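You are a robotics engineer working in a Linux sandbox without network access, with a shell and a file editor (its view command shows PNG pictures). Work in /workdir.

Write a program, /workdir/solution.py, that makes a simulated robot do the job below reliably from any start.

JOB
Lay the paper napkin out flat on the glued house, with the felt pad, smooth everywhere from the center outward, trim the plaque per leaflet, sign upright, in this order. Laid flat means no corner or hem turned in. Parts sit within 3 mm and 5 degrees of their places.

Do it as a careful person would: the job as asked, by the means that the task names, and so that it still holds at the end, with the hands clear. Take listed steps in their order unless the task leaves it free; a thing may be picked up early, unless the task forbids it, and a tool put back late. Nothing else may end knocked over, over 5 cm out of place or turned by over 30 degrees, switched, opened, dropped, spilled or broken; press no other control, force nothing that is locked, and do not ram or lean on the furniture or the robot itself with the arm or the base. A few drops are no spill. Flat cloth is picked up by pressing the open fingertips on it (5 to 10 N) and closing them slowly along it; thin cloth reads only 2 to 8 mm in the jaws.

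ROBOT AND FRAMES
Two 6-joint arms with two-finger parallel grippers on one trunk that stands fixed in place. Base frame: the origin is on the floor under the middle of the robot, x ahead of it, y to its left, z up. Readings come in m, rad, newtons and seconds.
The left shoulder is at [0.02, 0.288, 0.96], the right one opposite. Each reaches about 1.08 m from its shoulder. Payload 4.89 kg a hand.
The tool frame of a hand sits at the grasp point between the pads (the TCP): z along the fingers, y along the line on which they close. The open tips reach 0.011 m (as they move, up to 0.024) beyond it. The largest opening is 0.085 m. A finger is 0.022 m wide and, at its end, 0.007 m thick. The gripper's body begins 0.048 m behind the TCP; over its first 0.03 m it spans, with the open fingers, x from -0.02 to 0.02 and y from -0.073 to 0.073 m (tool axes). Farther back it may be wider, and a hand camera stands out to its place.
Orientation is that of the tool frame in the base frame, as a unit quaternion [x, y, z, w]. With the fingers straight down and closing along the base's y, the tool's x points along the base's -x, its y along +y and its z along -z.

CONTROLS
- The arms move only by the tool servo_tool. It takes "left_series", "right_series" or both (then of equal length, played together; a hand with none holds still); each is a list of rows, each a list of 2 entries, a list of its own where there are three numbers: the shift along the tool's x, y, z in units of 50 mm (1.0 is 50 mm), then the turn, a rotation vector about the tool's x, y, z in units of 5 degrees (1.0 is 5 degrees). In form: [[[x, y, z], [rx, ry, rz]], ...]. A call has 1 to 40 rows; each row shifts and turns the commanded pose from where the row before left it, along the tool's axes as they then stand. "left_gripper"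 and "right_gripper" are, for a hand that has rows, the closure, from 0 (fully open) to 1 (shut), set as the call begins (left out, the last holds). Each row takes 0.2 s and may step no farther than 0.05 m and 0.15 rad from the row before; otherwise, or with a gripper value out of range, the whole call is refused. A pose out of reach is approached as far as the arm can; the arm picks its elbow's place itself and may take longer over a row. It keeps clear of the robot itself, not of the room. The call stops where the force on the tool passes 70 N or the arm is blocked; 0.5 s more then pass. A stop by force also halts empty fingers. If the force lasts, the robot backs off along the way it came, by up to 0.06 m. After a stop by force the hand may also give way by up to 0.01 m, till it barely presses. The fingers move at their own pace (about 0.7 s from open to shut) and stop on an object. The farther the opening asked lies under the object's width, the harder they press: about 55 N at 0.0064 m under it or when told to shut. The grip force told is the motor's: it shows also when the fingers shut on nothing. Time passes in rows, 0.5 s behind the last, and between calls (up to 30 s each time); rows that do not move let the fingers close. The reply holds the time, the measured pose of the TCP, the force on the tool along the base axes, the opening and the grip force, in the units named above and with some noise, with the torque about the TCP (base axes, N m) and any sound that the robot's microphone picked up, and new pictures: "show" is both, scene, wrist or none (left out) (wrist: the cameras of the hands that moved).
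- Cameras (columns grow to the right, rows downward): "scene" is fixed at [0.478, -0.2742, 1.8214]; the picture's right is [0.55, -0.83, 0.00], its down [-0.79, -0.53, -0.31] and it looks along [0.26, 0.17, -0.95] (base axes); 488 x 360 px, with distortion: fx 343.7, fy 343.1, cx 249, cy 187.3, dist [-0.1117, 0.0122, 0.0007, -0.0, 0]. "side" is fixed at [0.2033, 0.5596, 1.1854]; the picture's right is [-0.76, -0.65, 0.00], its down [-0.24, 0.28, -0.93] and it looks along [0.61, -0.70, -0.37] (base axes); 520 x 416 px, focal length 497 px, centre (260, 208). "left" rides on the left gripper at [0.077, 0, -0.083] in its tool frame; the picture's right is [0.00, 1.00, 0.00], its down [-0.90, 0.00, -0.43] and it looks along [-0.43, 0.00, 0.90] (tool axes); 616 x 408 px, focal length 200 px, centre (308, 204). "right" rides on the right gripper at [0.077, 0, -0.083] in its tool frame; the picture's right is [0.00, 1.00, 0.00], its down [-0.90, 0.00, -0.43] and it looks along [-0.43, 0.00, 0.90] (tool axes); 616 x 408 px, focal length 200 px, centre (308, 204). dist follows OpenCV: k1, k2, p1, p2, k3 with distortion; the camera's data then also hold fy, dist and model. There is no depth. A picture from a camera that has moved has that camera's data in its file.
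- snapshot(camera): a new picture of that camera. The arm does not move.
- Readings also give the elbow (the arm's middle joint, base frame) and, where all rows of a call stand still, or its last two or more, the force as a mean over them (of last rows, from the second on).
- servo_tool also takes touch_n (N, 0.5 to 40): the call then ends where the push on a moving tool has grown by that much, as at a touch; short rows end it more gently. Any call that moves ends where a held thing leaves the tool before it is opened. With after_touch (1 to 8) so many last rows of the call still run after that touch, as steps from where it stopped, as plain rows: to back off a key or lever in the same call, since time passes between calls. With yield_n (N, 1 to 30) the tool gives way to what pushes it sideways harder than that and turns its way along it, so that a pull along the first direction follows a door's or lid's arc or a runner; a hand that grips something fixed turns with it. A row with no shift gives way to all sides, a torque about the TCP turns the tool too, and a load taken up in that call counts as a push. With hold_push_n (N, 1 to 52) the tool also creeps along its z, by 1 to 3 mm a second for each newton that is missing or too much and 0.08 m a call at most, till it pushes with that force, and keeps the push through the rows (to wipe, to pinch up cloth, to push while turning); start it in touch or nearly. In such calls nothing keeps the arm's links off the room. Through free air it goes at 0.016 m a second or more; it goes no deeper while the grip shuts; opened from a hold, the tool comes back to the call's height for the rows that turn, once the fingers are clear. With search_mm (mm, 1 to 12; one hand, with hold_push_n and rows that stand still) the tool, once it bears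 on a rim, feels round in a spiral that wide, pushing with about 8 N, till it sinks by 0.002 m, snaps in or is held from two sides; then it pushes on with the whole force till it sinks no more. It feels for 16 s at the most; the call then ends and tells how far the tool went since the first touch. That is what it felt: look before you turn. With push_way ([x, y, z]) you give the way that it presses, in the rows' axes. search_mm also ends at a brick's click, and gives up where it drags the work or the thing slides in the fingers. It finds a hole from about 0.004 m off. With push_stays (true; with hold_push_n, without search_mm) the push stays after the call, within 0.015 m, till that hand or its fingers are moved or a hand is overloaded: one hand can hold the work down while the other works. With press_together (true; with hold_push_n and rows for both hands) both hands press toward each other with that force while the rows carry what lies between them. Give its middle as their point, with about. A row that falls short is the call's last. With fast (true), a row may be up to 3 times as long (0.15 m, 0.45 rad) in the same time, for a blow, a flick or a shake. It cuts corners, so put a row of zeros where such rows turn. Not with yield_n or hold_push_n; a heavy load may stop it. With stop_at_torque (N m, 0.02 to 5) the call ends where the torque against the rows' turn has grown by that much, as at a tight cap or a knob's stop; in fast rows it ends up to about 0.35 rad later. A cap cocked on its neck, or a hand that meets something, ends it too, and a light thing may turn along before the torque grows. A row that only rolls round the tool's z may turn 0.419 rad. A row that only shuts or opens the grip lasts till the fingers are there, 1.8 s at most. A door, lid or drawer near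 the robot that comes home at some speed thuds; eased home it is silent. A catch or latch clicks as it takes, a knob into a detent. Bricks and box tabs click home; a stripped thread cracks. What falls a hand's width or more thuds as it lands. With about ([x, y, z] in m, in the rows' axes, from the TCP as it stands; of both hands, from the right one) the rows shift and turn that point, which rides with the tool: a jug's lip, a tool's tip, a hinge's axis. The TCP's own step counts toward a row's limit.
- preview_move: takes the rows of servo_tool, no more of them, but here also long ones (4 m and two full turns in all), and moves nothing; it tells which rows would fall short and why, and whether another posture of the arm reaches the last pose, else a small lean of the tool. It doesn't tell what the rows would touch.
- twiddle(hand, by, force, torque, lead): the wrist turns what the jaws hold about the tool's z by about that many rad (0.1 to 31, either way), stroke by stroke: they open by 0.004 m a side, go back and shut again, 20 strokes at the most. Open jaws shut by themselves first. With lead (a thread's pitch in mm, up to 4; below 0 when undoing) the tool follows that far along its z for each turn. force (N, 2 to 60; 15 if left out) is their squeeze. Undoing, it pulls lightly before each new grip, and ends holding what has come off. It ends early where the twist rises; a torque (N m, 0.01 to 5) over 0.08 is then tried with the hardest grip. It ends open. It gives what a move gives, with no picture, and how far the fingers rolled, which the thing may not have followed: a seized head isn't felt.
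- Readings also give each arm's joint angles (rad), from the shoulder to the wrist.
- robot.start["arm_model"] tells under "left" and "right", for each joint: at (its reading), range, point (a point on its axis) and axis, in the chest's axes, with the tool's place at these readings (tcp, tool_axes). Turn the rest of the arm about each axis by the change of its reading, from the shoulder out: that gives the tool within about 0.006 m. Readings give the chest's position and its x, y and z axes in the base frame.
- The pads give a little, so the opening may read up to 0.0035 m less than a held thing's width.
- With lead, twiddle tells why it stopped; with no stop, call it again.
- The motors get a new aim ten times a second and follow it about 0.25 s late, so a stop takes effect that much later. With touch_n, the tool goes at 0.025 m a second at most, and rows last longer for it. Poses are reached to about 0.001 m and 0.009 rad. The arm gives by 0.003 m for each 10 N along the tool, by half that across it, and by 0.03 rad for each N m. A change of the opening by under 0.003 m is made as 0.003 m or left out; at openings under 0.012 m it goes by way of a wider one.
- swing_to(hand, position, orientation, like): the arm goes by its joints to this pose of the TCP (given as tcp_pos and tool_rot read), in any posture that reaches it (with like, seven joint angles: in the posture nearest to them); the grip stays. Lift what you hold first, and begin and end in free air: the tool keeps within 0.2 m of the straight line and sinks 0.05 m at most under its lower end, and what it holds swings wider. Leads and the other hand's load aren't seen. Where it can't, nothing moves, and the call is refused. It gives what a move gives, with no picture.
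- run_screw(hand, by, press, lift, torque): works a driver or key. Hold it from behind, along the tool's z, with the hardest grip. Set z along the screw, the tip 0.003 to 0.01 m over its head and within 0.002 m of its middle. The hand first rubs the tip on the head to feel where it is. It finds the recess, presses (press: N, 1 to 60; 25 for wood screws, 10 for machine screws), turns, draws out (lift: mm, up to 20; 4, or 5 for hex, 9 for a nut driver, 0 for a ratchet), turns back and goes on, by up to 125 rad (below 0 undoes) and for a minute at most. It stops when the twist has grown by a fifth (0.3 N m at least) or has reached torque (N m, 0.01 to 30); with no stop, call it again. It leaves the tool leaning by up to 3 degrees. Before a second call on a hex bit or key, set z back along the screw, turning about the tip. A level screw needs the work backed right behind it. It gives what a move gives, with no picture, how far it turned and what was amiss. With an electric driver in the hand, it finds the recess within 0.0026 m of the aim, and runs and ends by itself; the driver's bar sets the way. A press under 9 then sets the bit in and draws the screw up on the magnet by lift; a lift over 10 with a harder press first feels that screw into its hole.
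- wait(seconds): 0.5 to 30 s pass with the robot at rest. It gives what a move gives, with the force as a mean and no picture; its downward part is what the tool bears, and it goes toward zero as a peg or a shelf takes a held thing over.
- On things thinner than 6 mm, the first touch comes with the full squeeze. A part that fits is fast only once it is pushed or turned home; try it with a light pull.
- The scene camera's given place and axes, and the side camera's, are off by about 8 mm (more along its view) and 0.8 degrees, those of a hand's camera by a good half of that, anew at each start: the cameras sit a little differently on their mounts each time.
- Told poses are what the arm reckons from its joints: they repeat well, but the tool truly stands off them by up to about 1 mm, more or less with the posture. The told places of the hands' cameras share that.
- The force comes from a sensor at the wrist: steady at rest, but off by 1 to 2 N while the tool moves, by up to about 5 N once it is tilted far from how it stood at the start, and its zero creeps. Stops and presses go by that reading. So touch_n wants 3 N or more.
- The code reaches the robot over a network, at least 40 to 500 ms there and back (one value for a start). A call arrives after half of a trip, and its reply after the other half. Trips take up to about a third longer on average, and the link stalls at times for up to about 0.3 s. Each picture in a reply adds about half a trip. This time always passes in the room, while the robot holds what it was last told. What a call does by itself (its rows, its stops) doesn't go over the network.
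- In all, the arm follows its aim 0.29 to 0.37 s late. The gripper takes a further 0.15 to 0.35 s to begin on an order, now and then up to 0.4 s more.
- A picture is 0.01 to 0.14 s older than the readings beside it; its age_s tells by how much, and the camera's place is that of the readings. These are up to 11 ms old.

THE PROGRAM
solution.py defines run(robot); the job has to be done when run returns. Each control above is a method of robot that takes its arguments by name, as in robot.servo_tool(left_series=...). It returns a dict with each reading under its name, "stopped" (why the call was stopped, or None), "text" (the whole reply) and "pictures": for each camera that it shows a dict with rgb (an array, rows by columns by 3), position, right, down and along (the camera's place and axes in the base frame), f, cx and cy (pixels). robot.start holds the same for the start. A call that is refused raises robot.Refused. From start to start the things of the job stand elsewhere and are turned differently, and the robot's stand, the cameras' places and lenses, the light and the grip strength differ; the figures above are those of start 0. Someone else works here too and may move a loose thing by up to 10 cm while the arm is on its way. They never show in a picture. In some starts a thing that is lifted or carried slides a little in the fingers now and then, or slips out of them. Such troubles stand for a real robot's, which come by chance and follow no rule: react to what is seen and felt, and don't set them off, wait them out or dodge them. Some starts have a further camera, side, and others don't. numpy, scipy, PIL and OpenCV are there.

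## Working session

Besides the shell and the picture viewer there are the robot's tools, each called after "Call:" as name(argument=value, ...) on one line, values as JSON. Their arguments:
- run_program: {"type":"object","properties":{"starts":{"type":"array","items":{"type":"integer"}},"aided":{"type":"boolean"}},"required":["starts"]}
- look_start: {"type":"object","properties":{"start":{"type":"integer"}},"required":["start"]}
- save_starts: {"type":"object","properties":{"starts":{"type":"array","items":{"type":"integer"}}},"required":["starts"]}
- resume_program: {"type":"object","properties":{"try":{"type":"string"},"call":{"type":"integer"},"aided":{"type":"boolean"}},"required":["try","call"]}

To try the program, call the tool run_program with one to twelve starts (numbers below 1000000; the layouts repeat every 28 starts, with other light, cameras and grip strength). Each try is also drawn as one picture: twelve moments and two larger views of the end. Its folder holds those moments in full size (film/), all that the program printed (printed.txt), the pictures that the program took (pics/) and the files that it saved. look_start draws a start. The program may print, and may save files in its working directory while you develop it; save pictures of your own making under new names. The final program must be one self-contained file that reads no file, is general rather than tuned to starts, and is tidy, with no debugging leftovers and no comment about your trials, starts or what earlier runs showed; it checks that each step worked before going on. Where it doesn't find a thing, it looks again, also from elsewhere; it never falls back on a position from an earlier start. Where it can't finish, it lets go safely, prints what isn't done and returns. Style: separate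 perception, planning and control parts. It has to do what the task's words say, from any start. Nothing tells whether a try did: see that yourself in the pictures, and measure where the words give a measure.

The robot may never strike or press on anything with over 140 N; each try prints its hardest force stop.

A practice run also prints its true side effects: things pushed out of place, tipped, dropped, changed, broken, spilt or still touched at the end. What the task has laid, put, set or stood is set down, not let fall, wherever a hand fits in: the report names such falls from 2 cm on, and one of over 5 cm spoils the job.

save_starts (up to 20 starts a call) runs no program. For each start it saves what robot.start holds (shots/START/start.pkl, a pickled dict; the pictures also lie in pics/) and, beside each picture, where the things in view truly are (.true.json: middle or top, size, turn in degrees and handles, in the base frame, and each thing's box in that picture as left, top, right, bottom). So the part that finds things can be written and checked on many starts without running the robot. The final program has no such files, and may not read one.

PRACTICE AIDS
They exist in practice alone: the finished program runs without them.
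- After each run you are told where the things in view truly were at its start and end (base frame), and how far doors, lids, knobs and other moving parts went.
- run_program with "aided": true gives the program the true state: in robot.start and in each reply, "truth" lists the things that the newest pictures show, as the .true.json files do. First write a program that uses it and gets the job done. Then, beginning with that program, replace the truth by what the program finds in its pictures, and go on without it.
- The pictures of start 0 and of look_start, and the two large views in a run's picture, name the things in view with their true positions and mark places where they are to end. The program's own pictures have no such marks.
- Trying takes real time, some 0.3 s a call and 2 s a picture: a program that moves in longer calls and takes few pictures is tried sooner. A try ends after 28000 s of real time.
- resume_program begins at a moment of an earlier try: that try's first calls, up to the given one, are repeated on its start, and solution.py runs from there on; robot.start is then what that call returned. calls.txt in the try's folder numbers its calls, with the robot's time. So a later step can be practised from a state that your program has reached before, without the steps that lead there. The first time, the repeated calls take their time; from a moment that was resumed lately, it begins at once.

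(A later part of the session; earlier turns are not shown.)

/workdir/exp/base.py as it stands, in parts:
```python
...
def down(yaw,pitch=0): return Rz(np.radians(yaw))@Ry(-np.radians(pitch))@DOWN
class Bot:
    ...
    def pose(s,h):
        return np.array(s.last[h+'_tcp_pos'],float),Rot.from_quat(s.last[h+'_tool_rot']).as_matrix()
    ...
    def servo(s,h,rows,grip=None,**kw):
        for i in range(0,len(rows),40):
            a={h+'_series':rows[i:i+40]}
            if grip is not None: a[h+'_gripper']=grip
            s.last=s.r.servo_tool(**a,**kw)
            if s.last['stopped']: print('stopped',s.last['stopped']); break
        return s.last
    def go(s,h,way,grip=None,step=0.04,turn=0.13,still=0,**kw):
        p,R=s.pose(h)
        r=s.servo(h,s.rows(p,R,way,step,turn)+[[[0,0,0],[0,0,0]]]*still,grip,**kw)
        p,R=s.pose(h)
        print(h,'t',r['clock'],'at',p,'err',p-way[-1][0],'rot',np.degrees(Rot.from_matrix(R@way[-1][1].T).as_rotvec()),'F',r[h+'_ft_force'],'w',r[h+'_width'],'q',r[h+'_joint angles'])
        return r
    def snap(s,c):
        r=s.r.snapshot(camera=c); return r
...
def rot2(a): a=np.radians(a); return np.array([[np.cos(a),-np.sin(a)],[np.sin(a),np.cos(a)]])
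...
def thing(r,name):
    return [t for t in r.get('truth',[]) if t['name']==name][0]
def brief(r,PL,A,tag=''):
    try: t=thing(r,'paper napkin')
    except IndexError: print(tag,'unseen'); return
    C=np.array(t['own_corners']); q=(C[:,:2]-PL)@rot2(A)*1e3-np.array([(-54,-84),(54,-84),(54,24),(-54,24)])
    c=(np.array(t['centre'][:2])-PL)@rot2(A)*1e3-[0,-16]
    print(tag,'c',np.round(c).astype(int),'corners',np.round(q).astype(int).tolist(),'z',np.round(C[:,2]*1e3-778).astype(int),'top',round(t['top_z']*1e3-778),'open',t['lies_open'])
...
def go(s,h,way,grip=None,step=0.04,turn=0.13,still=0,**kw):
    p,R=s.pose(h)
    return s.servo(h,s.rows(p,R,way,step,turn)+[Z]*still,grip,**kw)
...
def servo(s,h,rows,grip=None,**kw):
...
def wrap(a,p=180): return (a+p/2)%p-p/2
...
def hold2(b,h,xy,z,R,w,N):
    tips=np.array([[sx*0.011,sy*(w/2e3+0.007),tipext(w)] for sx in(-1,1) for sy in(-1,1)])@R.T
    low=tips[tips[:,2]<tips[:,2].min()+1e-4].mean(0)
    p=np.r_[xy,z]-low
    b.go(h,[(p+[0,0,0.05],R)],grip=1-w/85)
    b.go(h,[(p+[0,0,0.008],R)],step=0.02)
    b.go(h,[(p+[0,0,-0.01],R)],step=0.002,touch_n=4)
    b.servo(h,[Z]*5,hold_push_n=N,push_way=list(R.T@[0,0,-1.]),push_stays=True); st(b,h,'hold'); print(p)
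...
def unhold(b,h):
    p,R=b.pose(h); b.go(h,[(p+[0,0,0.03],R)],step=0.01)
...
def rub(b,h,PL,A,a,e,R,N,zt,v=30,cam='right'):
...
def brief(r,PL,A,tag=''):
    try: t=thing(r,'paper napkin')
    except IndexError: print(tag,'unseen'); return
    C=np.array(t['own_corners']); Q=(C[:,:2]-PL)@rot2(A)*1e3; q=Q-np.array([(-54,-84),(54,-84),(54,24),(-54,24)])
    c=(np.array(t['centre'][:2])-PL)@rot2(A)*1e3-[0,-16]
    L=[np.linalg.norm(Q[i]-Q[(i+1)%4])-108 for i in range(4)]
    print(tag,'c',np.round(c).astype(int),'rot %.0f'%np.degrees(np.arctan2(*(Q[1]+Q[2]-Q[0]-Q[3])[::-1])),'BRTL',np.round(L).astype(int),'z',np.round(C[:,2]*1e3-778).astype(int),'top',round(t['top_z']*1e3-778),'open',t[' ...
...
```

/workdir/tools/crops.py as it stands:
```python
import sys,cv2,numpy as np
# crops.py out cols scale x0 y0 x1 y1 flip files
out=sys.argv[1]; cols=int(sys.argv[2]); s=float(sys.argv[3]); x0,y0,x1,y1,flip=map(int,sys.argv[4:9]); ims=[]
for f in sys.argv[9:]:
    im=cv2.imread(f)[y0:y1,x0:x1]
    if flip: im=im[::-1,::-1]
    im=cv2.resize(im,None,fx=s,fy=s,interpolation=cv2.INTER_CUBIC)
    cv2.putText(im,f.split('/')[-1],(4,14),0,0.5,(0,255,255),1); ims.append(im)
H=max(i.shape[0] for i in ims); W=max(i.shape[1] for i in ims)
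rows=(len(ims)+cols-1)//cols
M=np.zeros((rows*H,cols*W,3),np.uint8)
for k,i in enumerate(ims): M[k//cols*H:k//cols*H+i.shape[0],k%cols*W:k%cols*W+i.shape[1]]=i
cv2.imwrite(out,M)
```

Call:
run_program(starts=[1,3,4,5,6,8,12], aided=true)

```text
start 1: the program ran to its end; ended at 36 s after 19 calls; force stops 0; side effects: none; picture: runs/034_start1/film.png
truly, at the start (base frame, m): paper napkin middle [0.732, 0.222, 0.741], its own corners [[0.664, 0.276, 0.74], [0.664, 0.168, 0.74], [0.772, 0.168, 0.74], [0.773, 0.276, 0.741]], 100% lying open; glued house top [0.793, -0.001, 0.778], turned -95.0 degrees; felt pad middle [0.857, 0.266, 0.759], turned -132.0 degrees; plaque middle [0.805, -0.002, 0.759], turned -95.0 degrees; roof slat middle [0.87, -0.259, 0.756], turned 80.0 degrees; roof slat middle [0.719, -0.481, 0.756], turned 167.0 degrees; chimney middle [0.642, -0.357, 0.755], turned -8.0 degrees; flat tree middle [0.774, -0.243, 0.753], turned -72.0 degrees; flat tree middle [0.731, -0.349, 0.753], turned 28.0 degrees; star middle [0.673, -0.212, 0.75], turned -96.0 degrees; snowflake disc middle [0.72, 0.314, 0.75], turned -100.0 degrees; noel sign middle [0.952, -0.396, 0.75], turned 171.0 degrees; gold tree middle [0.677, 0.407, 0.772], turned 180.0 degrees; tiny house middle [0.677, 0.475, 0.773], turned -84.0 degrees
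truly, at the end (base frame, m): paper napkin middle [0.761, 0.026, 0.783], its own corners [[0.699, 0.033, 0.795], [0.718, -0.014, 0.778], [0.803, 0.012, 0.778], [0.759, 0.076, 0.758]], 72% lying open; glued house top [0.793, -0.001, 0.778], turned -95.0 degrees; felt pad middle [0.857, 0.266, 0.759], turned -132.0 degrees; plaque middle [0.805, -0.002, 0.759], turned -95.0 degrees; roof slat middle [0.87, -0.259, 0.756], turned 80.0 degrees; roof slat middle [0.719, -0.481, 0.756], turned 167.0 degrees; chimney middle [0.642, -0.357, 0.755], turned -8.0 degrees; flat tree middle [0.774, -0.243, 0.753], turned -72.0 degrees; flat tree middle [0.731, -0.349, 0.753], turned 28.0 degrees; star middle [0.673, -0.212, 0.75], turned -96.0 degrees; snowflake disc middle [0.72, 0.314, 0.75], turned -100.0 degrees; noel sign middle [0.952, -0.396, 0.75], turned 171.0 degrees; leaflet middle [1.096, -0.116, 0.873], turned -86.0 degrees; gold tree middle [0.677, 0.407, 0.772], turned 180.0 degrees
{'v': -86} 0.0016
over c [-24 -40] rot 32 BRTL [-80 -28 -44 -22] z [57 56  0 32] top 87 open 0.57
low c [-23 -33] rot 46 BRTL [-73 -24 -31 -30] z [  7   0   0 -14] top 29 open 0.65
free c [-24 -30] rot 35 BRTL [-57 -19 -30 -34] z [ 17   0   0 -20] top 24 open 0.72

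start 3: the program ran to its end; ended at 43 s after 19 calls; force stops 0; side effects: none; picture: runs/034_start3/film.png
truly, at the start (base frame, m): paper napkin middle [0.732, 0.222, 0.741], its own corners [[0.664, 0.276, 0.74], [0.664, 0.168, 0.74], [0.772, 0.168, 0.74], [0.773, 0.276, 0.741]], 100% lying open; glued house top [0.765, 0.014, 0.778], turned -89.0 degrees; felt pad middle [0.902, 0.368, 0.759], turned 14.0 degrees; plaque middle [0.777, 0.014, 0.759], turned -89.0 degrees; roof slat middle [0.832, -0.328, 0.756], turned 160.0 degrees; roof slat middle [0.716, -0.399, 0.756], turned -58.0 degrees; chimney middle [0.67, -0.194, 0.755], turned 4.0 degrees; flat tree middle [0.771, -0.221, 0.753], turned -179.0 degrees; flat tree middle [0.929, -0.195, 0.753], turned -35.0 degrees; star middle [0.84, -0.427, 0.75], turned 75.0 degrees; snowflake disc middle [0.64, 0.355, 0.75], turned 94.0 degrees; noel sign middle [0.682, -0.489, 0.75], turned 178.0 degrees; gold tree middle [0.677, 0.407, 0.772], turned 180.0 degrees
truly, at the end (base frame, m): paper napkin middle [0.756, 0.021, 0.78], its own corners [[0.681, 0.058, 0.778], [0.697, -0.04, 0.782], [0.804, -0.026, 0.779], [0.787, 0.08, 0.779]], 100% lying open; glued house top [0.765, 0.014, 0.778], turned -89.0 degrees; felt pad middle [0.902, 0.368, 0.759], turned 14.0 degrees; plaque middle [0.777, 0.014, 0.759], turned -89.0 degrees; roof slat middle [0.832, -0.328, 0.756], turned 160.0 degrees; roof slat middle [0.716, -0.399, 0.756], turned -58.0 degrees; chimney middle [0.67, -0.194, 0.755], turned 4.0 degrees; flat tree middle [0.771, -0.221, 0.753], turned -179.0 degrees; flat tree middle [0.929, -0.195, 0.753], turned -35.0 degrees; star middle [0.84, -0.427, 0.75],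 turned 75.0 degrees; snowflake disc middle [0.64, 0.355, 0.75], turned 94.0 degrees; noel sign middle [0.682, -0.489, 0.75], turned 178.0 degrees; leaflet middle [1.149, -0.119, 0.873], turned -89.0 degrees; gold tree middle [0.677, 0.407, 0.772], turned 180.0 degrees
{'v': -80} 0.0015
over c [-10 -21] rot 18 BRTL [-37 -19  -1 -39] z [57 52 27 27] top 85 open 0.72
low c [-10  -8] rot 13 BRTL [-33   1   0  -3] z [-9  0  2  4] top 24 open 1.0
free c [-7 -5] rot 8 BRTL [-9  0 -1  0] z [0 4 1 1] top 10 open 1.0

start 4: the program ran to its end; ended at 35 s after 19 calls; force stops 0; side effects: none; picture: runs/034_start4/film.png
truly, at the start (base frame, m): paper napkin middle [0.732, 0.222, 0.741], its own corners [[0.664, 0.276, 0.74], [0.664, 0.168, 0.74], [0.772, 0.168, 0.74], [0.773, 0.276, 0.741]], 100% lying open; glued house top [0.797, -0.001, 0.778], turned -91.0 degrees; felt pad middle [0.797, 0.327, 0.759], turned 149.0 degrees; plaque middle [0.809, -0.002, 0.759], turned -91.0 degrees; roof slat middle [0.644, -0.235, 0.756], turned 111.0 degrees; roof slat middle [0.805, -0.454, 0.756], turned -83.0 degrees; chimney middle [0.682, -0.473, 0.755], turned 59.0 degrees; flat tree middle [0.928, -0.213, 0.753], turned -66.0 degrees; flat tree middle [0.891, -0.331, 0.753], turned 125.0 degrees; star middle [0.693, -0.367, 0.75], turned -150.0 degrees; snowflake disc middle [0.664, 0.339, 0.75], turned -132.0 degrees; noel sign middle [0.749, -0.261, 0.75], turned -117.0 degrees
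truly, at the end (base frame, m): paper napkin middle [0.789, -0.001, 0.781], its own corners [[0.72, 0.046, 0.788], [0.723, -0.047, 0.793], [0.829, -0.054, 0.779], [0.827, 0.054, 0.78]], 100% lying open; glued house top [0.797, -0.001, 0.778], turned -91.0 degrees; felt pad middle [0.797, 0.327, 0.759], turned 149.0 degrees; plaque middle [0.809, -0.002, 0.759], turned -91.0 degrees; roof slat middle [0.644, -0.235, 0.756], turned 111.0 degrees; roof slat middle [0.805, -0.454, 0.756], turned -83.0 degrees; chimney middle [0.682, -0.473, 0.755], turned 59.0 degrees; flat tree middle [0.928, -0.213, 0.753], turned -66.0 degrees; flat tree middle [0.891, -0.331, 0.753], turned 125.0 degrees; star middle [0.693, -0.367, 0.75], turned -150.0 degrees; snowflake disc middle [0.664, 0.339, 0.75], turned -132.0 degrees; noel sign middle [0.749, -0.261, 0.75], turned -117.0 degrees; leaflet middle [1.139, 0.065, 0.873], turned -103.0 degrees; gold tree middle [0.677, 0.407, 0.772], turned 180.0 degrees
{'v': -76} 0.0017
over c [ -2 -11] rot 10 BRTL [-38  -7  -4 -26] z [44 72 60 36] top 86 open 0.74
low c [-3 -5] rot 4 BRTL [-29  -3  -2   0] z [-1 13  0  2] top 22 open 1.0
free c [-1 -4] rot 2 BRTL [-15  -2   0  -1] z [10 15  1  2] top 15 open 1.0

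start 5: the program ran to its end; ended at 32 s after 19 calls; force stops 0; side effects: none; picture: runs/034_start5/film.png
truly, at the start (base frame, m): paper napkin middle [0.732, 0.222, 0.741], its own corners [[0.664, 0.276, 0.74], [0.664, 0.168, 0.74], [0.772, 0.168, 0.74], [0.773, 0.276, 0.741]], 100% lying open; glued house top [0.753, 0.012, 0.778], turned -92.0 degrees; felt pad middle [0.85, 0.346, 0.759], turned 143.0 degrees; plaque middle [0.765, 0.012, 0.759], turned -92.0 degrees; roof slat middle [0.633, -0.208, 0.756], turned -87.0 degrees; roof slat middle [0.778, -0.456, 0.756], turned -169.0 degrees; chimney middle [0.709, -0.346, 0.755], turned -44.0 degrees; flat tree middle [0.773, -0.193, 0.753], turned -178.0 degrees; flat tree middle [0.883, -0.365, 0.753], turned 95.0 degrees; star middle [0.885, -0.197, 0.75], turned -171.0 degrees; snowflake disc middle [0.726, 0.334, 0.75], turned 167.0 degrees; noel sign middle [0.692, -0.2, 0.75], turned -87.0 degrees; gold tree middle [0.677, 0.407, 0.772], turned 180.0 degrees; tiny house middle [0.677, 0.475, 0.773], turned -84.0 degrees
truly, at the end (base frame, m): paper napkin middle [0.747, 0.012, 0.784], its own corners [[0.682, 0.067, 0.784], [0.679, -0.036, 0.786], [0.786, -0.042, 0.782], [0.791, 0.061, 0.78]], 100% lying open; glued house top [0.753, 0.012, 0.778], turned -92.0 degrees; felt pad middle [0.85, 0.346, 0.759], turned 143.0 degrees; plaque middle [0.765, 0.012, 0.759], turned -92.0 degrees; roof slat middle [0.633, -0.208, 0.756], turned -87.0 degrees; roof slat middle [0.778, -0.456, 0.756], turned -169.0 degrees; chimney middle [0.709, -0.346, 0.755], turned -44.0 degrees; flat tree middle [0.773, -0.193, 0.753], turned -178.0 degrees; flat tree middle [0.883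, -0.365, 0.753], turned 95.0 degrees; star middle [0.885, -0.197, 0.75], turned -171.0 degrees; snowflake disc middle [0.726, 0.334, 0.75], turned 167.0 degrees; noel sign middle [0.692, -0.2, 0.75], turned -87.0 degrees; leaflet middle [1.11, -0.057, 0.873], turned -77.0 degrees; gold tree middle [0.677, 0.407, 0.772], turned 180.0 degrees
{'v': -72} 0.0018
over c [ -1 -10] rot 5 BRTL [-37  -8  -1 -20] z [50 58 61 49] top 89 open 0.72
low c [ 1 -3] rot -1 BRTL [-26   0 -10   1] z [4 1 2 2] top 25 open 0.89
free c [ 1 -2] rot -0 BRTL [-5 -1 -5  1] z [6 8 4 2] top 19 open 1.0

start 6: the program ran to its end; ended at 38 s after 19 calls; force stops 0; side effects: none; picture: runs/034_start6/film.png
truly, at the start (base frame, m): paper napkin middle [0.732, 0.222, 0.741], its own corners [[0.664, 0.276, 0.74], [0.664, 0.168, 0.74], [0.772, 0.168, 0.74], [0.773, 0.276, 0.741]], 100% lying open; glued house top [0.78, 0.021, 0.778], turned -91.0 degrees; felt pad middle [0.873, 0.216, 0.759], turned 81.0 degrees; plaque middle [0.792, 0.02, 0.759], turned -91.0 degrees; roof slat middle [0.711, -0.258, 0.756], turned -85.0 degrees; roof slat middle [0.683, -0.412, 0.756], turned -92.0 degrees; chimney middle [0.835, -0.45, 0.755], turned -145.0 degrees; flat tree middle [0.815, -0.188, 0.753], turned 85.0 degrees; flat tree middle [0.627, -0.365, 0.753], turned 178.0 degrees; star middle [0.993, -0.17, 0.75], turned 5.0 degrees; snowflake disc middle [0.816, 0.322, 0.75], turned 162.0 degrees; noel sign middle [0.932, -0.369, 0.75], turned -169.0 degrees; gold tree middle [0.677, 0.407, 0.772], turned 180.0 degrees
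truly, at the end (base frame, m): paper napkin middle [0.774, 0.019, 0.78], its own corners [[0.706, 0.071, 0.785], [0.706, -0.029, 0.791], [0.812, -0.036, 0.779], [0.814, 0.071, 0.779]], 100% lying open; glued house top [0.78, 0.021, 0.778], turned -91.0 degrees; felt pad middle [0.873, 0.216, 0.759], turned 81.0 degrees; plaque middle [0.792, 0.02, 0.759], turned -91.0 degrees; roof slat middle [0.711, -0.258, 0.756], turned -85.0 degrees; roof slat middle [0.683, -0.412, 0.756], turned -92.0 degrees; chimney middle [0.835, -0.45, 0.755], turned -145.0 degrees; flat tree middle [0.815, -0.188, 0.753], turned 85.0 degrees; flat tree middle [0.627, -0.365, 0.753], turned 178.0 degrees; star middle [0.993, -0.17, 0.75], turned 5.0 degrees; snowflake disc middle [0.816, 0.322, 0.75], turned 162.0 degrees; noel sign middle [0.932, -0.369, 0.75], turned -169.0 degrees; leaflet middle [1.101, 0.11, 0.873], turned -98.0 degrees; gold tree middle [0.677, 0.407, 0.772], turned 180.0 degrees
{'v': -66} 0.0014
over c [ 0 -8] rot 1 BRTL [-49  -9  -2  -9] z [40 54 66 52] top 87 open 0.77
low c [-2 -3] rot 2 BRTL [-28  -1  -4   1] z [-1  1  0  0] top 21 open 0.97
free c [ 1 -2] rot 0 BRTL [-8 -2 -1  0] z [ 7 13  1  1] top 13 open 1.0

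start 8: the program ran to its end; ended at 45 s after 19 calls; force stops 0; side effects: none; picture: runs/034_start8/film.png
truly, at the start (base frame, m): paper napkin middle [0.732, 0.222, 0.741], its own corners [[0.664, 0.276, 0.74], [0.664, 0.168, 0.74], [0.772, 0.168, 0.74], [0.773, 0.276, 0.741]], 100% lying open; glued house top [0.775, 0.0, 0.778], turned -90.0 degrees; felt pad middle [0.786, 0.362, 0.759], turned -101.0 degrees; plaque middle [0.787, 0.0, 0.759], turned -90.0 degrees; roof slat middle [0.937, -0.246, 0.756], turned 132.0 degrees; roof slat middle [0.867, -0.412, 0.756], turned -168.0 degrees; chimney middle [0.724, -0.301, 0.755], turned -180.0 degrees; flat tree middle [0.774, -0.197, 0.753], turned 175.0 degrees; flat tree middle [0.785, -0.304, 0.753], turned -1.0 degrees; star middle [0.647, -0.288, 0.75], turned -20.0 degrees; snowflake disc middle [0.907, 0.202, 0.75], turned -117.0 degrees; noel sign middle [0.679, -0.18, 0.75], turned -20.0 degrees; gold tree middle [0.677, 0.407, 0.772], turned 180.0 degrees; tiny house middle [0.677, 0.475, 0.773], turned -84.0 degrees
truly, at the end (base frame, m): paper napkin middle [0.728, 0.218, 0.743], its own corners [[0.661, 0.266, 0.745], [0.657, 0.178, 0.743], [0.765, 0.162, 0.74], [0.77, 0.269, 0.741]], 100% lying open; glued house top [0.775, 0.0, 0.778], turned -90.0 degrees; felt pad middle [0.786, 0.362, 0.759], turned -101.0 degrees; plaque middle [0.787, 0.0, 0.759], turned -90.0 degrees; roof slat middle [0.937, -0.246, 0.756], turned 132.0 degrees; roof slat middle [0.867, -0.412, 0.756], turned -168.0 degrees; chimney middle [0.724, -0.301, 0.755], turned -180.0 degrees; flat tree middle [0.774, -0.197, 0.753], turned 175.0 degrees; flat tree middle [0.785, -0.304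, 0.753], turned -1.0 degrees; star middle [0.647, -0.288, 0.75], turned -20.0 degrees; snowflake disc middle [0.907, 0.202, 0.75], turned -117.0 degrees; noel sign middle [0.679, -0.18, 0.75], turned -20.0 degrees; leaflet middle [1.093, 0.061, 0.873], turned -96.0 degrees; gold tree middle [0.677, 0.407, 0.772], turned 180.0 degrees
{'v': -76, 'w': 16} 0.0
over c [-218  -43] rot -3 BRTL [-20   1  -1   1] z [-33 -35 -38 -37] top -24 open 1.0
low c [-218  -43] rot -3 BRTL [-20   1  -1   1] z [-33 -35 -38 -37] top -24 open 1.0
free c [-218  -43] rot -3 BRTL [-20   1  -1   1] z [-33 -35 -38 -37] top -24 open 1.0

start 12: the program ran to its end; ended at 35 s after 19 calls; force stops 0; side effects: none; picture: runs/034_start12/film.png
truly, at the start (base frame, m): paper napkin middle [0.732, 0.222, 0.741], its own corners [[0.664, 0.276, 0.74], [0.664, 0.168, 0.74], [0.772, 0.168, 0.74], [0.773, 0.276, 0.741]], 100% lying open; glued house top [0.784, 0.006, 0.778], turned -94.0 degrees; felt pad middle [0.86, 0.344, 0.759], turned -152.0 degrees; plaque middle [0.796, 0.005, 0.759], turned -94.0 degrees; roof slat middle [0.81, -0.454, 0.756], turned 177.0 degrees; roof slat middle [0.698, -0.431, 0.756], turned 95.0 degrees; chimney middle [0.915, -0.203, 0.755], turned -41.0 degrees; flat tree middle [0.936, -0.328, 0.753], turned -157.0 degrees; flat tree middle [0.789, -0.246, 0.753], turned -139.0 degrees; star middle [0.613, -0.229, 0.75], turned 132.0 degrees; snowflake disc middle [0.738, 0.309, 0.75], turned 162.0 degrees; noel sign middle [0.705, -0.218, 0.75], turned 101.0 degrees; gold tree middle [0.677, 0.407, 0.772], turned 180.0 degrees; tiny house middle [0.677, 0.475, 0.773], turned -84.0 degrees
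truly, at the end (base frame, m): paper napkin middle [0.765, 0.005, 0.786], its own corners [[0.703, -0.02, 0.782], [0.716, -0.046, 0.788], [0.82, -0.023, 0.778], [0.767, 0.062, 0.778]], 80% lying open; glued house top [0.784, 0.006, 0.778], turned -94.0 degrees; felt pad middle [0.86, 0.344, 0.759], turned -152.0 degrees; plaque middle [0.796, 0.005, 0.759], turned -94.0 degrees; roof slat middle [0.81, -0.454, 0.756], turned 177.0 degrees; roof slat middle [0.698, -0.431, 0.756], turned 95.0 degrees; chimney middle [0.915, -0.203, 0.755], turned -41.0 degrees; flat tree middle [0.936, -0.328, 0.753], turned -157.0 degrees; flat tree middle [0.789, -0.246, 0.753], turned -139.0 degrees; star middle [0.613, -0.229, 0.75], turned 132.0 degrees; snowflake disc middle [0.738, 0.309, 0.75], turned 162.0 degrees; noel sign middle [0.705, -0.218, 0.75], turned 101.0 degrees; leaflet middle [1.114, 0.114, 0.873], turned -99.0 degrees; gold tree middle [0.677, 0.407, 0.772], turned 180.0 degrees
{'v': -76, 'w': 23} 0.0016
over c [  4 -16] rot 29 BRTL [-68  -8 -30 -37] z [45 73 40  8] top 86 open 0.61
low c [ -2 -14] rot 30 BRTL [-89  -1  -9  -6] z [ 4  7  0 -1] top 30 open 0.78
free c [  2 -15] rot 35 BRTL [-79  -1  -8  -4] z [ 4 10  0  0] top 27 open 0.8
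```

```bash
cd /workdir; cat exp/e21.py exp/e22.py | cut -c1-200; grep -n "hold2" exp/e1*.py | cut -c1-200 | head
```

```text
def run(robot):
    b=Bot(robot); h='left'; k=which(robot)
    # grasp z, cross grip, gripper value; (axis, force, hold_push)
    zg,cross,g,V={1:(0.782,0,0.68,[(1,4,1),(0,4,1),(1,8,1),(0,8,1)]),
       4:(0.770,0,0.685,[(0,4,1),(1,4,1),(0,8,1),(1,8,1)]),
       5:(0.792,0,1,[(0,4,1),(1,4,1),(0,30,1),(1,30,1)]),
       }[k]
    t0=thing(robot.start,'paper napkin')
    home=np.array(t0['own_corners'])[:,:2].mean(0)
    b.go('right',[([0.72,-0.2,0.95],down(60,10)),([0.72,0.02,0.93],down(85,25))])
    t=thing(robot.start,'felt pad'); xy=t['centre'][:2]; yaw=wrap(t['yaw']+cross)
    b.go(h,[([*xy,0.88],down(yaw))],grip=0.1)
    b.go(h,[([*xy,zg],down(yaw))],step=0.02,still=2)
    b.servo(h,[Z]*4,grip=g); print(b.last['left_width'],b.last['left_finger_force'])
    b.go(h,[([*xy,0.85],down(yaw))],step=0.02)
    for ax,N,hp in V:
        out=[]
        for rep in range(3):
            K=np.array(t0['own_corners'])[:,:2]; C=K.mean(0)
            if np.abs(C-home).max()>0.04: break
            d=np.array([1.,0,0])*(1 if C[0]<=home[0] else -1)
            R=down(0 if ax==0 else -90)
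            P=np.r_[C+[0.01,0],zg]
            b.go(h,[(P+[0,0,0.03],R)],turn=0.14)
            b.go(h,[(P+[0,0,0.006],R)])
            b.go(h,[(P-[0,0,0.01],R)],step=0.002,touch_n=3)
            b.servo(h,[Z]*8,hold_push_n=N)
            r=b.servo(h,[[list(R.T@d*0.004/0.05),[0,0,0]]]*2,**({'hold_push_n':N} if hp else {}))
            b.servo(h,[[[0,0,-0.3],[0,0,0]]]*3)
            t=nap(b,'right') or nap(b)
            m=(np.array(t['own_corners'])[:,:2].mean(0)-C)*1e3*d[0]
            out.append('%4d,%4d top%2d F%.0f'%(m[0],m[1],t['top_z']*1e3-740,r[h+'_ft_force'][2])); t0=t
        print((ax,N,hp),' | '.join(out))
def run(robot):
    b=Bot(robot); h='left'
    PL,A=np.array([0.787,0.0]),-90
    b.servo(h,[Z]*6,grip=G); print(b.last['left_width'],b.last['left_finger_force'])
    p,R=b.pose(h); b.go(h,[(p+[0,0,0.07],R)],step=0.01)
    b.go('right',[([0.74,-0.19,0.92],down(0,0)),([0.77,-0.17,0.88],down(-90,-62))])
    b.go(h,[([*PL,0.86],down(0))],step=0.02)
    for pitch,roll,N in LIST:
        s,ok=trial(b,h,PL,A,att(0,pitch,roll),N); print(pitch,roll,N,s)
        if not ok: break
G=0.686; LIST=[(25,0,4),(15,0,4),(10,-10,4),(8,0,4),(5,-5,4),(4,0,4),(2,-2,4)]
exp/e13.py:7:    hold2(b,'right',PL+rot2(A)@[0.035,-0.013],0.778,R,0,12)
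exp/e14.py:7:    hold2(b,'right',PL+rot2(A)@[0.028,-0.013],0.778,R,16,10)
exp/e16.py:7:    hold2(b,'right',PL+rot2(A)@[0.028,-0.013],0.778,R,50,10)
exp/e16.py:12:    hold2(b,'right',PL+rot2(A)@[0.0,-0.06],0.778,R,0,10)
exp/e16.py:16:    hold2(b,'right',PL+rot2(A)@[0.0,0.03],0.778,R,0,10)
```

```bash
cd /workdir; cat >> exp/base.py <<'EOF'
def softpad(b,h,xy,yaw,g=0.684,zg=0.782):
    p,R=b.pose(h)
    b.go(h,[([p[0],p[1],max(p[2],0.88)],R),([*xy,0.88],down(yaw))],grip=0.3)
    b.go(h,[([*xy,zg],down(yaw))],step=0.02,still=2)
    b.servo(h,[Z]*6,grip=g); print('pad',b.last[h+'_width'],b.last[h+'_finger_force'])
    b.go(h,[([*xy,0.86],down(yaw))],step=0.01)
EOF
cat > exp/e27.py <<'EOF'
def run(robot):
    b=Bot(robot); h='left'
    PL,A=np.array([0.792,0.0205]),-91
    softpad(b,h,[0.873,0.216],81)
    R=down(A+90)
    b.go(h,[([PL[0],PL[1]+0.06,0.86],R)],step=0.02)
    hold2(b,'right',PL+rot2(A)@[0.032,-0.025],0.778,down(A,-62),60,8)
    brief(b.snap('right'),PL,A,'held')
    for a,e in (((-5,-13),(-45,-13)),((-5,-13),(-42,-62)),((-5,-13),(-40,28)),((-5,-13),(-10,60)),((-5,-13),(-10,-62))):
        if not rub(b,h,PL,A,a,e,R,3,0.8207,v=20): break
    unhold(b,'right'); brief(b.snap('right'),PL,A,'free')
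EOF
cat exp/base.py exp/e27.py > solution.py
```

```text
(no output)
```

Call:
resume_program(try="034_start6", call=19, aided=true)

```text
start 6: the program ran to its end; ended at 81 s after 26 calls; force stops 0; side effects: none; picture: runs/035_start6/film.png
truly, at the start (base frame, m): paper napkin middle [0.732, 0.222, 0.741], its own corners [[0.664, 0.276, 0.74], [0.664, 0.168, 0.74], [0.772, 0.168, 0.74], [0.773, 0.276, 0.741]], 100% lying open; glued house top [0.78, 0.021, 0.778], turned -91.0 degrees; felt pad middle [0.873, 0.216, 0.759], turned 81.0 degrees; plaque middle [0.792, 0.02, 0.759], turned -91.0 degrees; roof slat middle [0.711, -0.258, 0.756], turned -85.0 degrees; roof slat middle [0.683, -0.412, 0.756], turned -92.0 degrees; chimney middle [0.835, -0.45, 0.755], turned -145.0 degrees; flat tree middle [0.815, -0.188, 0.753], turned 85.0 degrees; flat tree middle [0.627, -0.365, 0.753], turned 178.0 degrees; star middle [0.993, -0.17, 0.75], turned 5.0 degrees; snowflake disc middle [0.816, 0.322, 0.75], turned 162.0 degrees; noel sign middle [0.932, -0.369, 0.75], turned -169.0 degrees; gold tree middle [0.677, 0.407, 0.772], turned 180.0 degrees
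truly, at the end (base frame, m): paper napkin middle [0.767, 0.015, 0.784], its own corners [[0.705, 0.067, 0.778], [0.706, -0.03, 0.785], [0.805, -0.038, 0.786], [0.788, 0.054, 0.803]], 87% lying open; glued house top [0.78, 0.021, 0.778], turned -91.0 degrees; felt pad middle [0.798, 0.194, 0.759], turned 87.0 degrees; plaque middle [0.792, 0.02, 0.759], turned -91.0 degrees; roof slat middle [0.711, -0.258, 0.756], turned -85.0 degrees; roof slat middle [0.683, -0.412, 0.756], turned -92.0 degrees; chimney middle [0.835, -0.45, 0.755], turned -145.0 degrees; flat tree middle [0.815, -0.188, 0.753], turned 85.0 degrees; flat tree middle [0.627, -0.365, 0.753], turned 178.0 degrees; star middle [0.993, -0.17, 0.75], turned 5.0 degrees; snowflake disc middle [0.816, 0.322, 0.75], turned 162.0 degrees; noel sign middle [0.932, -0.369, 0.75], turned -169.0 degrees; leaflet middle [1.101, 0.11, 0.873], turned -98.0 degrees; gold tree middle [0.677, 0.407, 0.772], turned 180.0 degrees; tiny house middle [0.677, 0.475, 0.773], turned -84.0 degrees
pad 0.0274 0.2
hold 57.8 [0.7662, -0.0228, 0.7967] F [-2.7, 1.7, 7.7] T [-0.15, 0.01, -0.22] w 0.0605 0.2 None []
[ 0.7662 -0.0225  0.7966]
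held c [ 2 -2] rot -0 BRTL [-7  0  0  0] z [7 7 0 2] top 9 open 1.0
(-5, -13)>(-45, -13) N3 F[-0.3, -2.3, 2.5] went[ 0.7 39.7 -9.1] c [ 3 -2] rot -1 BRTL [-8 -4 -5  0] z [14  9  8  6] top 22 open 1.0
(-5, -13)>(-42, -62) N3 F[0.9, -1.7, 2.8] went[-48.3  38.   -9.7] c [ 6 -8] rot 8 BRTL [-11  -5 -19 -28] z [ 0 10  8 27] top 27 open 0.86
free c [ 6 -9] rot 6 BRTL [-11  -9 -14 -24] z [ 0  7  8 25] top 25 open 0.87
```

```bash
cd /workdir; cat >> exp/base.py <<'EOF'
def softpad(b,h,g=0.684,zg=0.782,cross=0):
    p,R=b.pose(h)
    b.go(h,[([p[0],p[1],0.92],R),([0.74,0.24,0.95],down(0))],grip=0.3)
    for k in range(3):
        t=thing(b.snap(h),'felt pad'); xy=t['centre'][:2]; yaw=wrap(t['yaw']+cross)
        b.go(h,[([*xy,0.86],down(yaw))],grip=0.3 if not cross else 0.1)
        if np.allclose(thing(b.snap(h),'felt pad')['centre'][:2],xy,atol=0.002): break
    b.go(h,[([*xy,zg],down(yaw))],step=0.02,still=2)
    b.servo(h,[Z]*6,grip=g); print('pad',b.last[h+'_width'],b.last[h+'_finger_force'])
    b.go(h,[([*xy,0.86],down(yaw))],step=0.01)
EOF
sed -i 's/softpad(b,h,\[0.873,0.216\],81)/softpad(b,h)/' exp/e27.py; cat exp/base.py exp/e27.py > solution.py
```

```text
(no output)
```

Call:
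resume_program(try="034_start6", call=19, aided=true)

```text
start 6: the program ran to its end; ended at 83 s after 29 calls; force stops 0; side effects: none; picture: runs/036_start6/film.png
truly, at the start (base frame, m): paper napkin middle [0.732, 0.222, 0.741], its own corners [[0.664, 0.276, 0.74], [0.664, 0.168, 0.74], [0.772, 0.168, 0.74], [0.773, 0.276, 0.741]], 100% lying open; glued house top [0.78, 0.021, 0.778], turned -91.0 degrees; felt pad middle [0.873, 0.216, 0.759], turned 81.0 degrees; plaque middle [0.792, 0.02, 0.759], turned -91.0 degrees; roof slat middle [0.711, -0.258, 0.756], turned -85.0 degrees; roof slat middle [0.683, -0.412, 0.756], turned -92.0 degrees; chimney middle [0.835, -0.45, 0.755], turned -145.0 degrees; flat tree middle [0.815, -0.188, 0.753], turned 85.0 degrees; flat tree middle [0.627, -0.365, 0.753], turned 178.0 degrees; star middle [0.993, -0.17, 0.75], turned 5.0 degrees; snowflake disc middle [0.816, 0.322, 0.75], turned 162.0 degrees; noel sign middle [0.932, -0.369, 0.75], turned -169.0 degrees; gold tree middle [0.677, 0.407, 0.772], turned 180.0 degrees
truly, at the end (base frame, m): paper napkin middle [0.768, 0.015, 0.784], its own corners [[0.705, 0.065, 0.783], [0.707, -0.028, 0.793], [0.81, -0.035, 0.784], [0.785, 0.055, 0.801]], 83% lying open; glued house top [0.78, 0.021, 0.778], turned -91.0 degrees; felt pad middle [0.798, 0.194, 0.759], turned 87.0 degrees; plaque middle [0.792, 0.02, 0.759], turned -91.0 degrees; roof slat middle [0.711, -0.258, 0.756], turned -85.0 degrees; roof slat middle [0.683, -0.412, 0.756], turned -92.0 degrees; chimney middle [0.835, -0.45, 0.755], turned -145.0 degrees; flat tree middle [0.815, -0.188, 0.753], turned 85.0 degrees; flat tree middle [0.627, -0.365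, 0.753], turned 178.0 degrees; star middle [0.993, -0.17, 0.75], turned 5.0 degrees; snowflake disc middle [0.816, 0.322, 0.75], turned 162.0 degrees; noel sign middle [0.932, -0.369, 0.75], turned -169.0 degrees; leaflet middle [1.101, 0.11, 0.873], turned -98.0 degrees; gold tree middle [0.677, 0.407, 0.772], turned 180.0 degrees; tiny house middle [0.677, 0.475, 0.773], turned -84.0 degrees
pad 0.0274 0.1
hold 59.8 [0.7664, -0.0226, 0.7971] F [-3.3, 1.9, 8.0] T [-0.25, -0.12, -0.28] w 0.0605 1.0 None []
[ 0.7662 -0.0225  0.7966]
held c [ 2 -2] rot 0 BRTL [-8  0  0  1] z [6 6 0 2] top 9 open 1.0
(-5, -13)>(-45, -13) N3 F[0.0, -3.3, 3.9] went[ 1.3 38.8 -8.9] c [ 2 -3] rot -0 BRTL [-7 -6 -5 -2] z [ 6 16  9  4] top 23 open 1.0
(-5, -13)>(-42, -62) N3 F[1.2, -1.1, 3.1] went[-49.   38.2  -9.7] c [ 6 -8] rot 10 BRTL [-17  -4 -15 -29] z [ 6 19  6 24] top 24 open 0.83
free c [ 6 -8] rot 9 BRTL [-15  -5 -15 -27] z [ 5 15  6 23] top 23 open 0.83
```

```bash
cd /workdir; for r in runs/025_* runs/026_* runs/027_* runs/028_* runs/029_* runs/030_*; do echo $r; cut -c1-170 $r/printed.txt | head -8; done; cat exp/e20.py | head -9 | cut -c1-220
```

```text
runs/025_start1
0.028 42.3
(1, 5, 0)   10,  -4 top 7 F3 |   18,   0 top26 F4 |   46,  -9 top26 F7
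(0, 5, 0)   -6,  71 top49 F4
(1, 20, 0) 
(0, 20, 0) 
(1, 40, 1) 
(0, 40, 1) 
runs/025_start4
0.0295 0.1
(1, 4, 1)    7,  -1 top 3 F4 |    7,   0 top 3 F5 |    7,   0 top 3 F4
(0, 4, 1)    8,   0 top 3 F5 |    8,   0 top 3 F2 |    7,   0 top 3 F5
(1, 4, 0)    7,   0 top 3 F4 |    7,   0 top 3 F5 |    7,   0 top 3 F4
(0, 4, 0)    7,   0 top 3 F6 |    7,   0 top 3 F4 |    8,   0 top 3 F8
runs/025_start5
0.0479 34.5
(1, 4, 1)   94,   0 top 9 F5
(0, 4, 1) 
(1, 4, 0) 
(0, 4, 0) 
(0, 20, 1) 
runs/026_start1
0.028 0.6
(1, 4, 1)    7,   0 top 3 F3 |    7,   0 top 3 F4 |    7,   0 top 3 F2
(0, 4, 1)    6,   0 top 3 F5 |    6,   0 top 3 F5 |    6,   0 top 3 F3
(1, 8, 1)    7,   0 top 3 F6 |    7,   0 top 3 F9 |    6,   0 top 3 F7
(0, 8, 1)    7,   0 top 3 F9 |    6,   0 top 3 F7 |    6,   0 top 3 F10
runs/026_start4
0.0281 2.1
(0, 4, 1)    6,  -1 top 3 F5 |    7,   0 top 3 F4 |    6,   0 top 3 F3
(1, 4, 1)    7,   0 top 3 F4 |    7,   0 top 3 F4 |    7,   0 top 3 F2
(0, 8, 1)    7,   0 top 3 F8 |    7,   0 top 3 F8 |    7,   0 top 3 F9
(1, 8, 1)    7,   0 top 3 F6 |    7,   0 top 3 F6 |    6,   0 top 3 F7
runs/026_start5
0.028 34.4
(0, 4, 1)    6,  30 top 3 F6 |    5, -25 top18 F6
(1, 4, 1) 
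(0, 30, 1) 
(1, 30, 1) 
runs/027_start8
0.0269 0.0
(0, -13)>(-10, -13) N4 F[0.4, -1.3, 3.5] went[-0.7  9.2  0.1] c [-7  7] corners [[-4, 13], [-7, 17], [-14, -1], [1, 3]] z [14 11  8  8] top 20 open 0.91
(0, -13)>(10, -13) N4 F[0.5, 2.1, 4.4] went[  0.1 -10.9   0. ] c [ 1 11] corners [[6, 15], [4, 22], [-7, 6], [6, 0]] z [10  1  4  8] top 19 open 0.93
(0, -13)>(0, -3) N4 F[-1.6, 0.0, 4.8] went[10.  -0.3  0. ] c [ 2 19] corners [[9, 26], [4, 32], [-9, 16], [8, 5]] z [17  6  1  9] top 24 open 0.84
runs/028_start8
0.0282 17.7
0.0282 17.5
(0, -13)>(-10, -13) N4 F[-0.1, -0.9, 4.0] went[0.2 8.4 0.2] c [-15   2] corners [[4, 0], [-23, 8], [-23, -4], [1, 1]] z [3 1 1 0] top 18 open 0.83
runs/029_start8
0.0282 2.7
0.0282 2.5
(0, -13)>(-10, -13) N4 F[-0.1, -1.4, 3.1] went[-0.7  9.6 -0.5] c [-16   3] corners [[-14, 10], [-26, 7], [-20, -3], [-12, -1]] z [0 0 6 3] top 19 open 0.96
(0, -13)>(10, -13) N4 F[0.1, 0.9, 0.0] went[ -0.6 -10.4  -1.6] c [-5  2] corners [[-3, 9], [-13, 7], [-9, -3], [-1, -2]] z [1 1 7 3] top 18 open 0.96
(0, -13)>(0, -3) N4 F[-0.8, -0.2, 2.5] went[ 9.4  0.  -0.9] c [-5 12] corners [[-1, 18], [-11, 18], [-9, 8], [-2, 8]] z [1 1 7 3] top 18 open 0.94
(0, -13)>(0, -23) N4 F[1.2, 1.2, 2.3] went[-9.5  0.6  0.1] c [10  2] corners [[19, 4], [9, 11], [3, 1], [10, -7]] z [1 5 4 3] top 18 open 0.94
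(0, -13)>(-40, -13) N4 F[-0.3, -0.3, 0.1] went[-0.4 39.8 -2.5] c [-33   1] corners [[-30, 12], [-45, 7], [-39, -4], [-27, -6]] z [ 1 12  4  4] top 22 open 0.86
runs/030_start8
0.0282 2.7
25 0 4  -1,  1 top15 F5 z-1.2 |   0, -1 top12 F3 z-1.5 |   0,  1 top14 F3 z-1.2 |  -8, -2 top30 F3 z-1.2
def run(robot):
    b=Bot(robot); h='left'
    PL,A=np.array([0.787,0.0]),-90
    b.go(h,[([0.787,0.09,0.86],down(-90))])
    R=down(-90,-62)
    b.go('right',[([0.74,-0.17,0.92],down(0,0)),([0.77,-0.15,0.88],R)])
    hold2(b,'right',PL+rot2(A)@[0.04,-0.013],0.778,R,50,10)
    edge(b,h,PL,A,(-20,-13),(-52,-13),-90,4,12)
    edge(b,h,PL,A,(-20,-35),(-52,-45),-90,4,12)
```

```bash
cd /workdir; cat >> exp/base.py <<'EOF'
def softpad(b,h,g=0.684,zg=0.782,cross=0):
    p,R=b.pose(h)
    b.go(h,[([p[0],p[1],0.92],R),([0.74,0.24,0.95],down(0))],grip=0.3)
    for k in range(4):
        t=thing(b.snap(h),'felt pad'); xy=t['centre'][:2]; yaw=wrap(t['yaw']+cross)
        b.go(h,[([*xy,0.86],down(yaw))],grip=0.3 if not cross else 0.1)
        for z in (0.84,0.82,0.80,zg):
            b.go(h,[([*xy,z],down(yaw))],step=0.02)
            L=[t for t in b.snap(h)['truth'] if t['name']=='felt pad']
            ok=bool(L) and np.allclose(L[0]['centre'][:2],xy,atol=0.002)
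            if not ok: print('moved at',z); break
        if ok: break
        b.go(h,[([*xy,0.92],down(yaw))])
    b.servo(h,[Z]*6,grip=g); print('pad',b.last[h+'_width'],b.last[h+'_finger_force'])
    b.go(h,[([*xy,0.86],down(yaw))],step=0.01)
EOF
cat exp/base.py exp/e27.py > solution.py
```

```text
(no output)
```

Call:
resume_program(try="034_start6", call=19, aided=true)

```text
start 6: the program ran to its end; ended at 125 s after 61 calls; force stops 0; side effects: ply is still touched; picture: runs/037_start6/film.png
truly, at the start (base frame, m): paper napkin middle [0.732, 0.222, 0.741], its own corners [[0.664, 0.276, 0.74], [0.664, 0.168, 0.74], [0.772, 0.168, 0.74], [0.773, 0.276, 0.741]], 100% lying open; glued house top [0.78, 0.021, 0.778], turned -91.0 degrees; felt pad middle [0.873, 0.216, 0.759], turned 81.0 degrees; plaque middle [0.792, 0.02, 0.759], turned -91.0 degrees; roof slat middle [0.711, -0.258, 0.756], turned -85.0 degrees; roof slat middle [0.683, -0.412, 0.756], turned -92.0 degrees; chimney middle [0.835, -0.45, 0.755], turned -145.0 degrees; flat tree middle [0.815, -0.188, 0.753], turned 85.0 degrees; flat tree middle [0.627, -0.365, 0.753], turned 178.0 degrees; star middle [0.993, -0.17, 0.75], turned 5.0 degrees; snowflake disc middle [0.816, 0.322, 0.75], turned 162.0 degrees; noel sign middle [0.932, -0.369, 0.75], turned -169.0 degrees; gold tree middle [0.677, 0.407, 0.772], turned 180.0 degrees
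truly, at the end (base frame, m): paper napkin middle [0.765, 0.008, 0.791], its own corners [[0.694, 0.049, 0.782], [0.726, -0.032, 0.815], [0.805, -0.036, 0.795], [0.796, 0.05, 0.784]], 75% lying open; glued house top [0.782, 0.021, 0.778], turned -91.0 degrees; felt pad middle [0.718, 0.032, 0.832], turned -1.0 degrees; plaque middle [0.794, 0.02, 0.759], turned -91.0 degrees; roof slat middle [0.711, -0.258, 0.756], turned -85.0 degrees; roof slat middle [0.683, -0.412, 0.756], turned -92.0 degrees; chimney middle [0.835, -0.45, 0.755], turned -145.0 degrees; flat tree middle [0.815, -0.188, 0.753], turned 85.0 degrees; flat tree middle [0.627, -0.365, 0.753], turned 178.0 degrees; star middle [0.993, -0.17, 0.75], turned 5.0 degrees; snowflake disc middle [0.816, 0.322, 0.75], turned 162.0 degrees; noel sign middle [0.932, -0.369, 0.75], turned -169.0 degrees; leaflet middle [1.101, 0.11, 0.873], turned -98.0 degrees; gold tree middle [0.677, 0.407, 0.772], turned 180.0 degrees
moved at 0.84
pad 0.0281 2.0
hold 66.6 [0.7663, -0.0223, 0.7964] F [-1.6, 2.3, 6.8] T [-0.13, -0.37, -0.21] w 0.0605 0.3 None []
[ 0.7662 -0.0225  0.7966]
held c [ 4 -3] rot 9 BRTL [-11 -20  -1   1] z [ 6 10  4  2] top 12 open 1.0
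(-5, -13)>(-45, -13) N3 F[-0.5, -1.7, 2.9] went[-0.1 39.7 -0.4] c [ 3 -3] rot 7 BRTL [-10 -25  -3  -5] z [17 11  7  5] top 17 open 0.98
(-5, -13)>(-42, -62) N3 F[-0.1, -1.4, 3.2] went[-48.9  38.7  -0.9] c [ 3 -3] rot 7 BRTL [ -6 -26  -3  -3] z [ 0 11  8  4] top 18 open 0.97
(-5, -13)>(-40, 28) N3 F[-0.4, -1.5, 2.9] went[42.3 34.3 -0.9] c [ 3 -3] rot 7 BRTL [ -6 -26  -3  -3] z [ 1 12  8  4] top 16 open 0.96
(-5, -13)>(-10, 60) N3 F[-0.3, 0.5, 1.0] went[73.4  4.5 -5. ] c [ 4 -2] rot 7 BRTL [-10 -25 -16  -8] z [ 1 10 12  2] top 14 open 0.9
stopped stopped in row 3 (left hand): the held thing left the tool; the commanded pose is now the measured one
(-5, -13)>(-10, -62) N3 F[-0.2, -1.1, 1.9] went[-49.1   5.   -1.6] c [ 8 -7] rot 14 BRTL [-15 -22 -24 -11] z [ 5  9 10 18] top 18 open 0.79
free c [ 13 -11] rot 15 BRTL [-21 -29 -22  -6] z [ 4 37 17  6] top 38 open 0.74
```

```bash
cd /workdir; sed -n 18,45p runs/037_start6/calls.txt | tr '\n' ';'; python3 tools/crops.py v/a.png 3 2.2 190 60 430 240 1 $(ls runs/037_start6/pics/*right.png | tail -7 | head -6)
```

```text
18 37.7 s servo_tool;19 37.8 s snapshot;20 40.2 s servo_tool;21 40.2 s snapshot;22 43.3 s servo_tool;23 44.4 s servo_tool;24 44.5 s snapshot;25 45.9 s servo_tool;26 46.0 s snapshot;27 47.4 s servo_tool;28 48.5 s servo_tool;29 48.6 s snapshot;30 49.8 s servo_tool;31 49.9 s snapshot;32 50.9 s servo_tool;33 51.0 s snapshot;34 52.0 s servo_tool;35 52.1 s snapshot;36 54.7 s servo_tool;37 57.0 s servo_tool;38 60.2 s servo_tool;39 61.5 s servo_tool;40 62.9 s servo_tool;41 64.9 s servo_tool;42 66.6 s servo_tool;43 66.7 s snapshot;44 67.9 s servo_tool;45 69.1 s servo_tool;
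```

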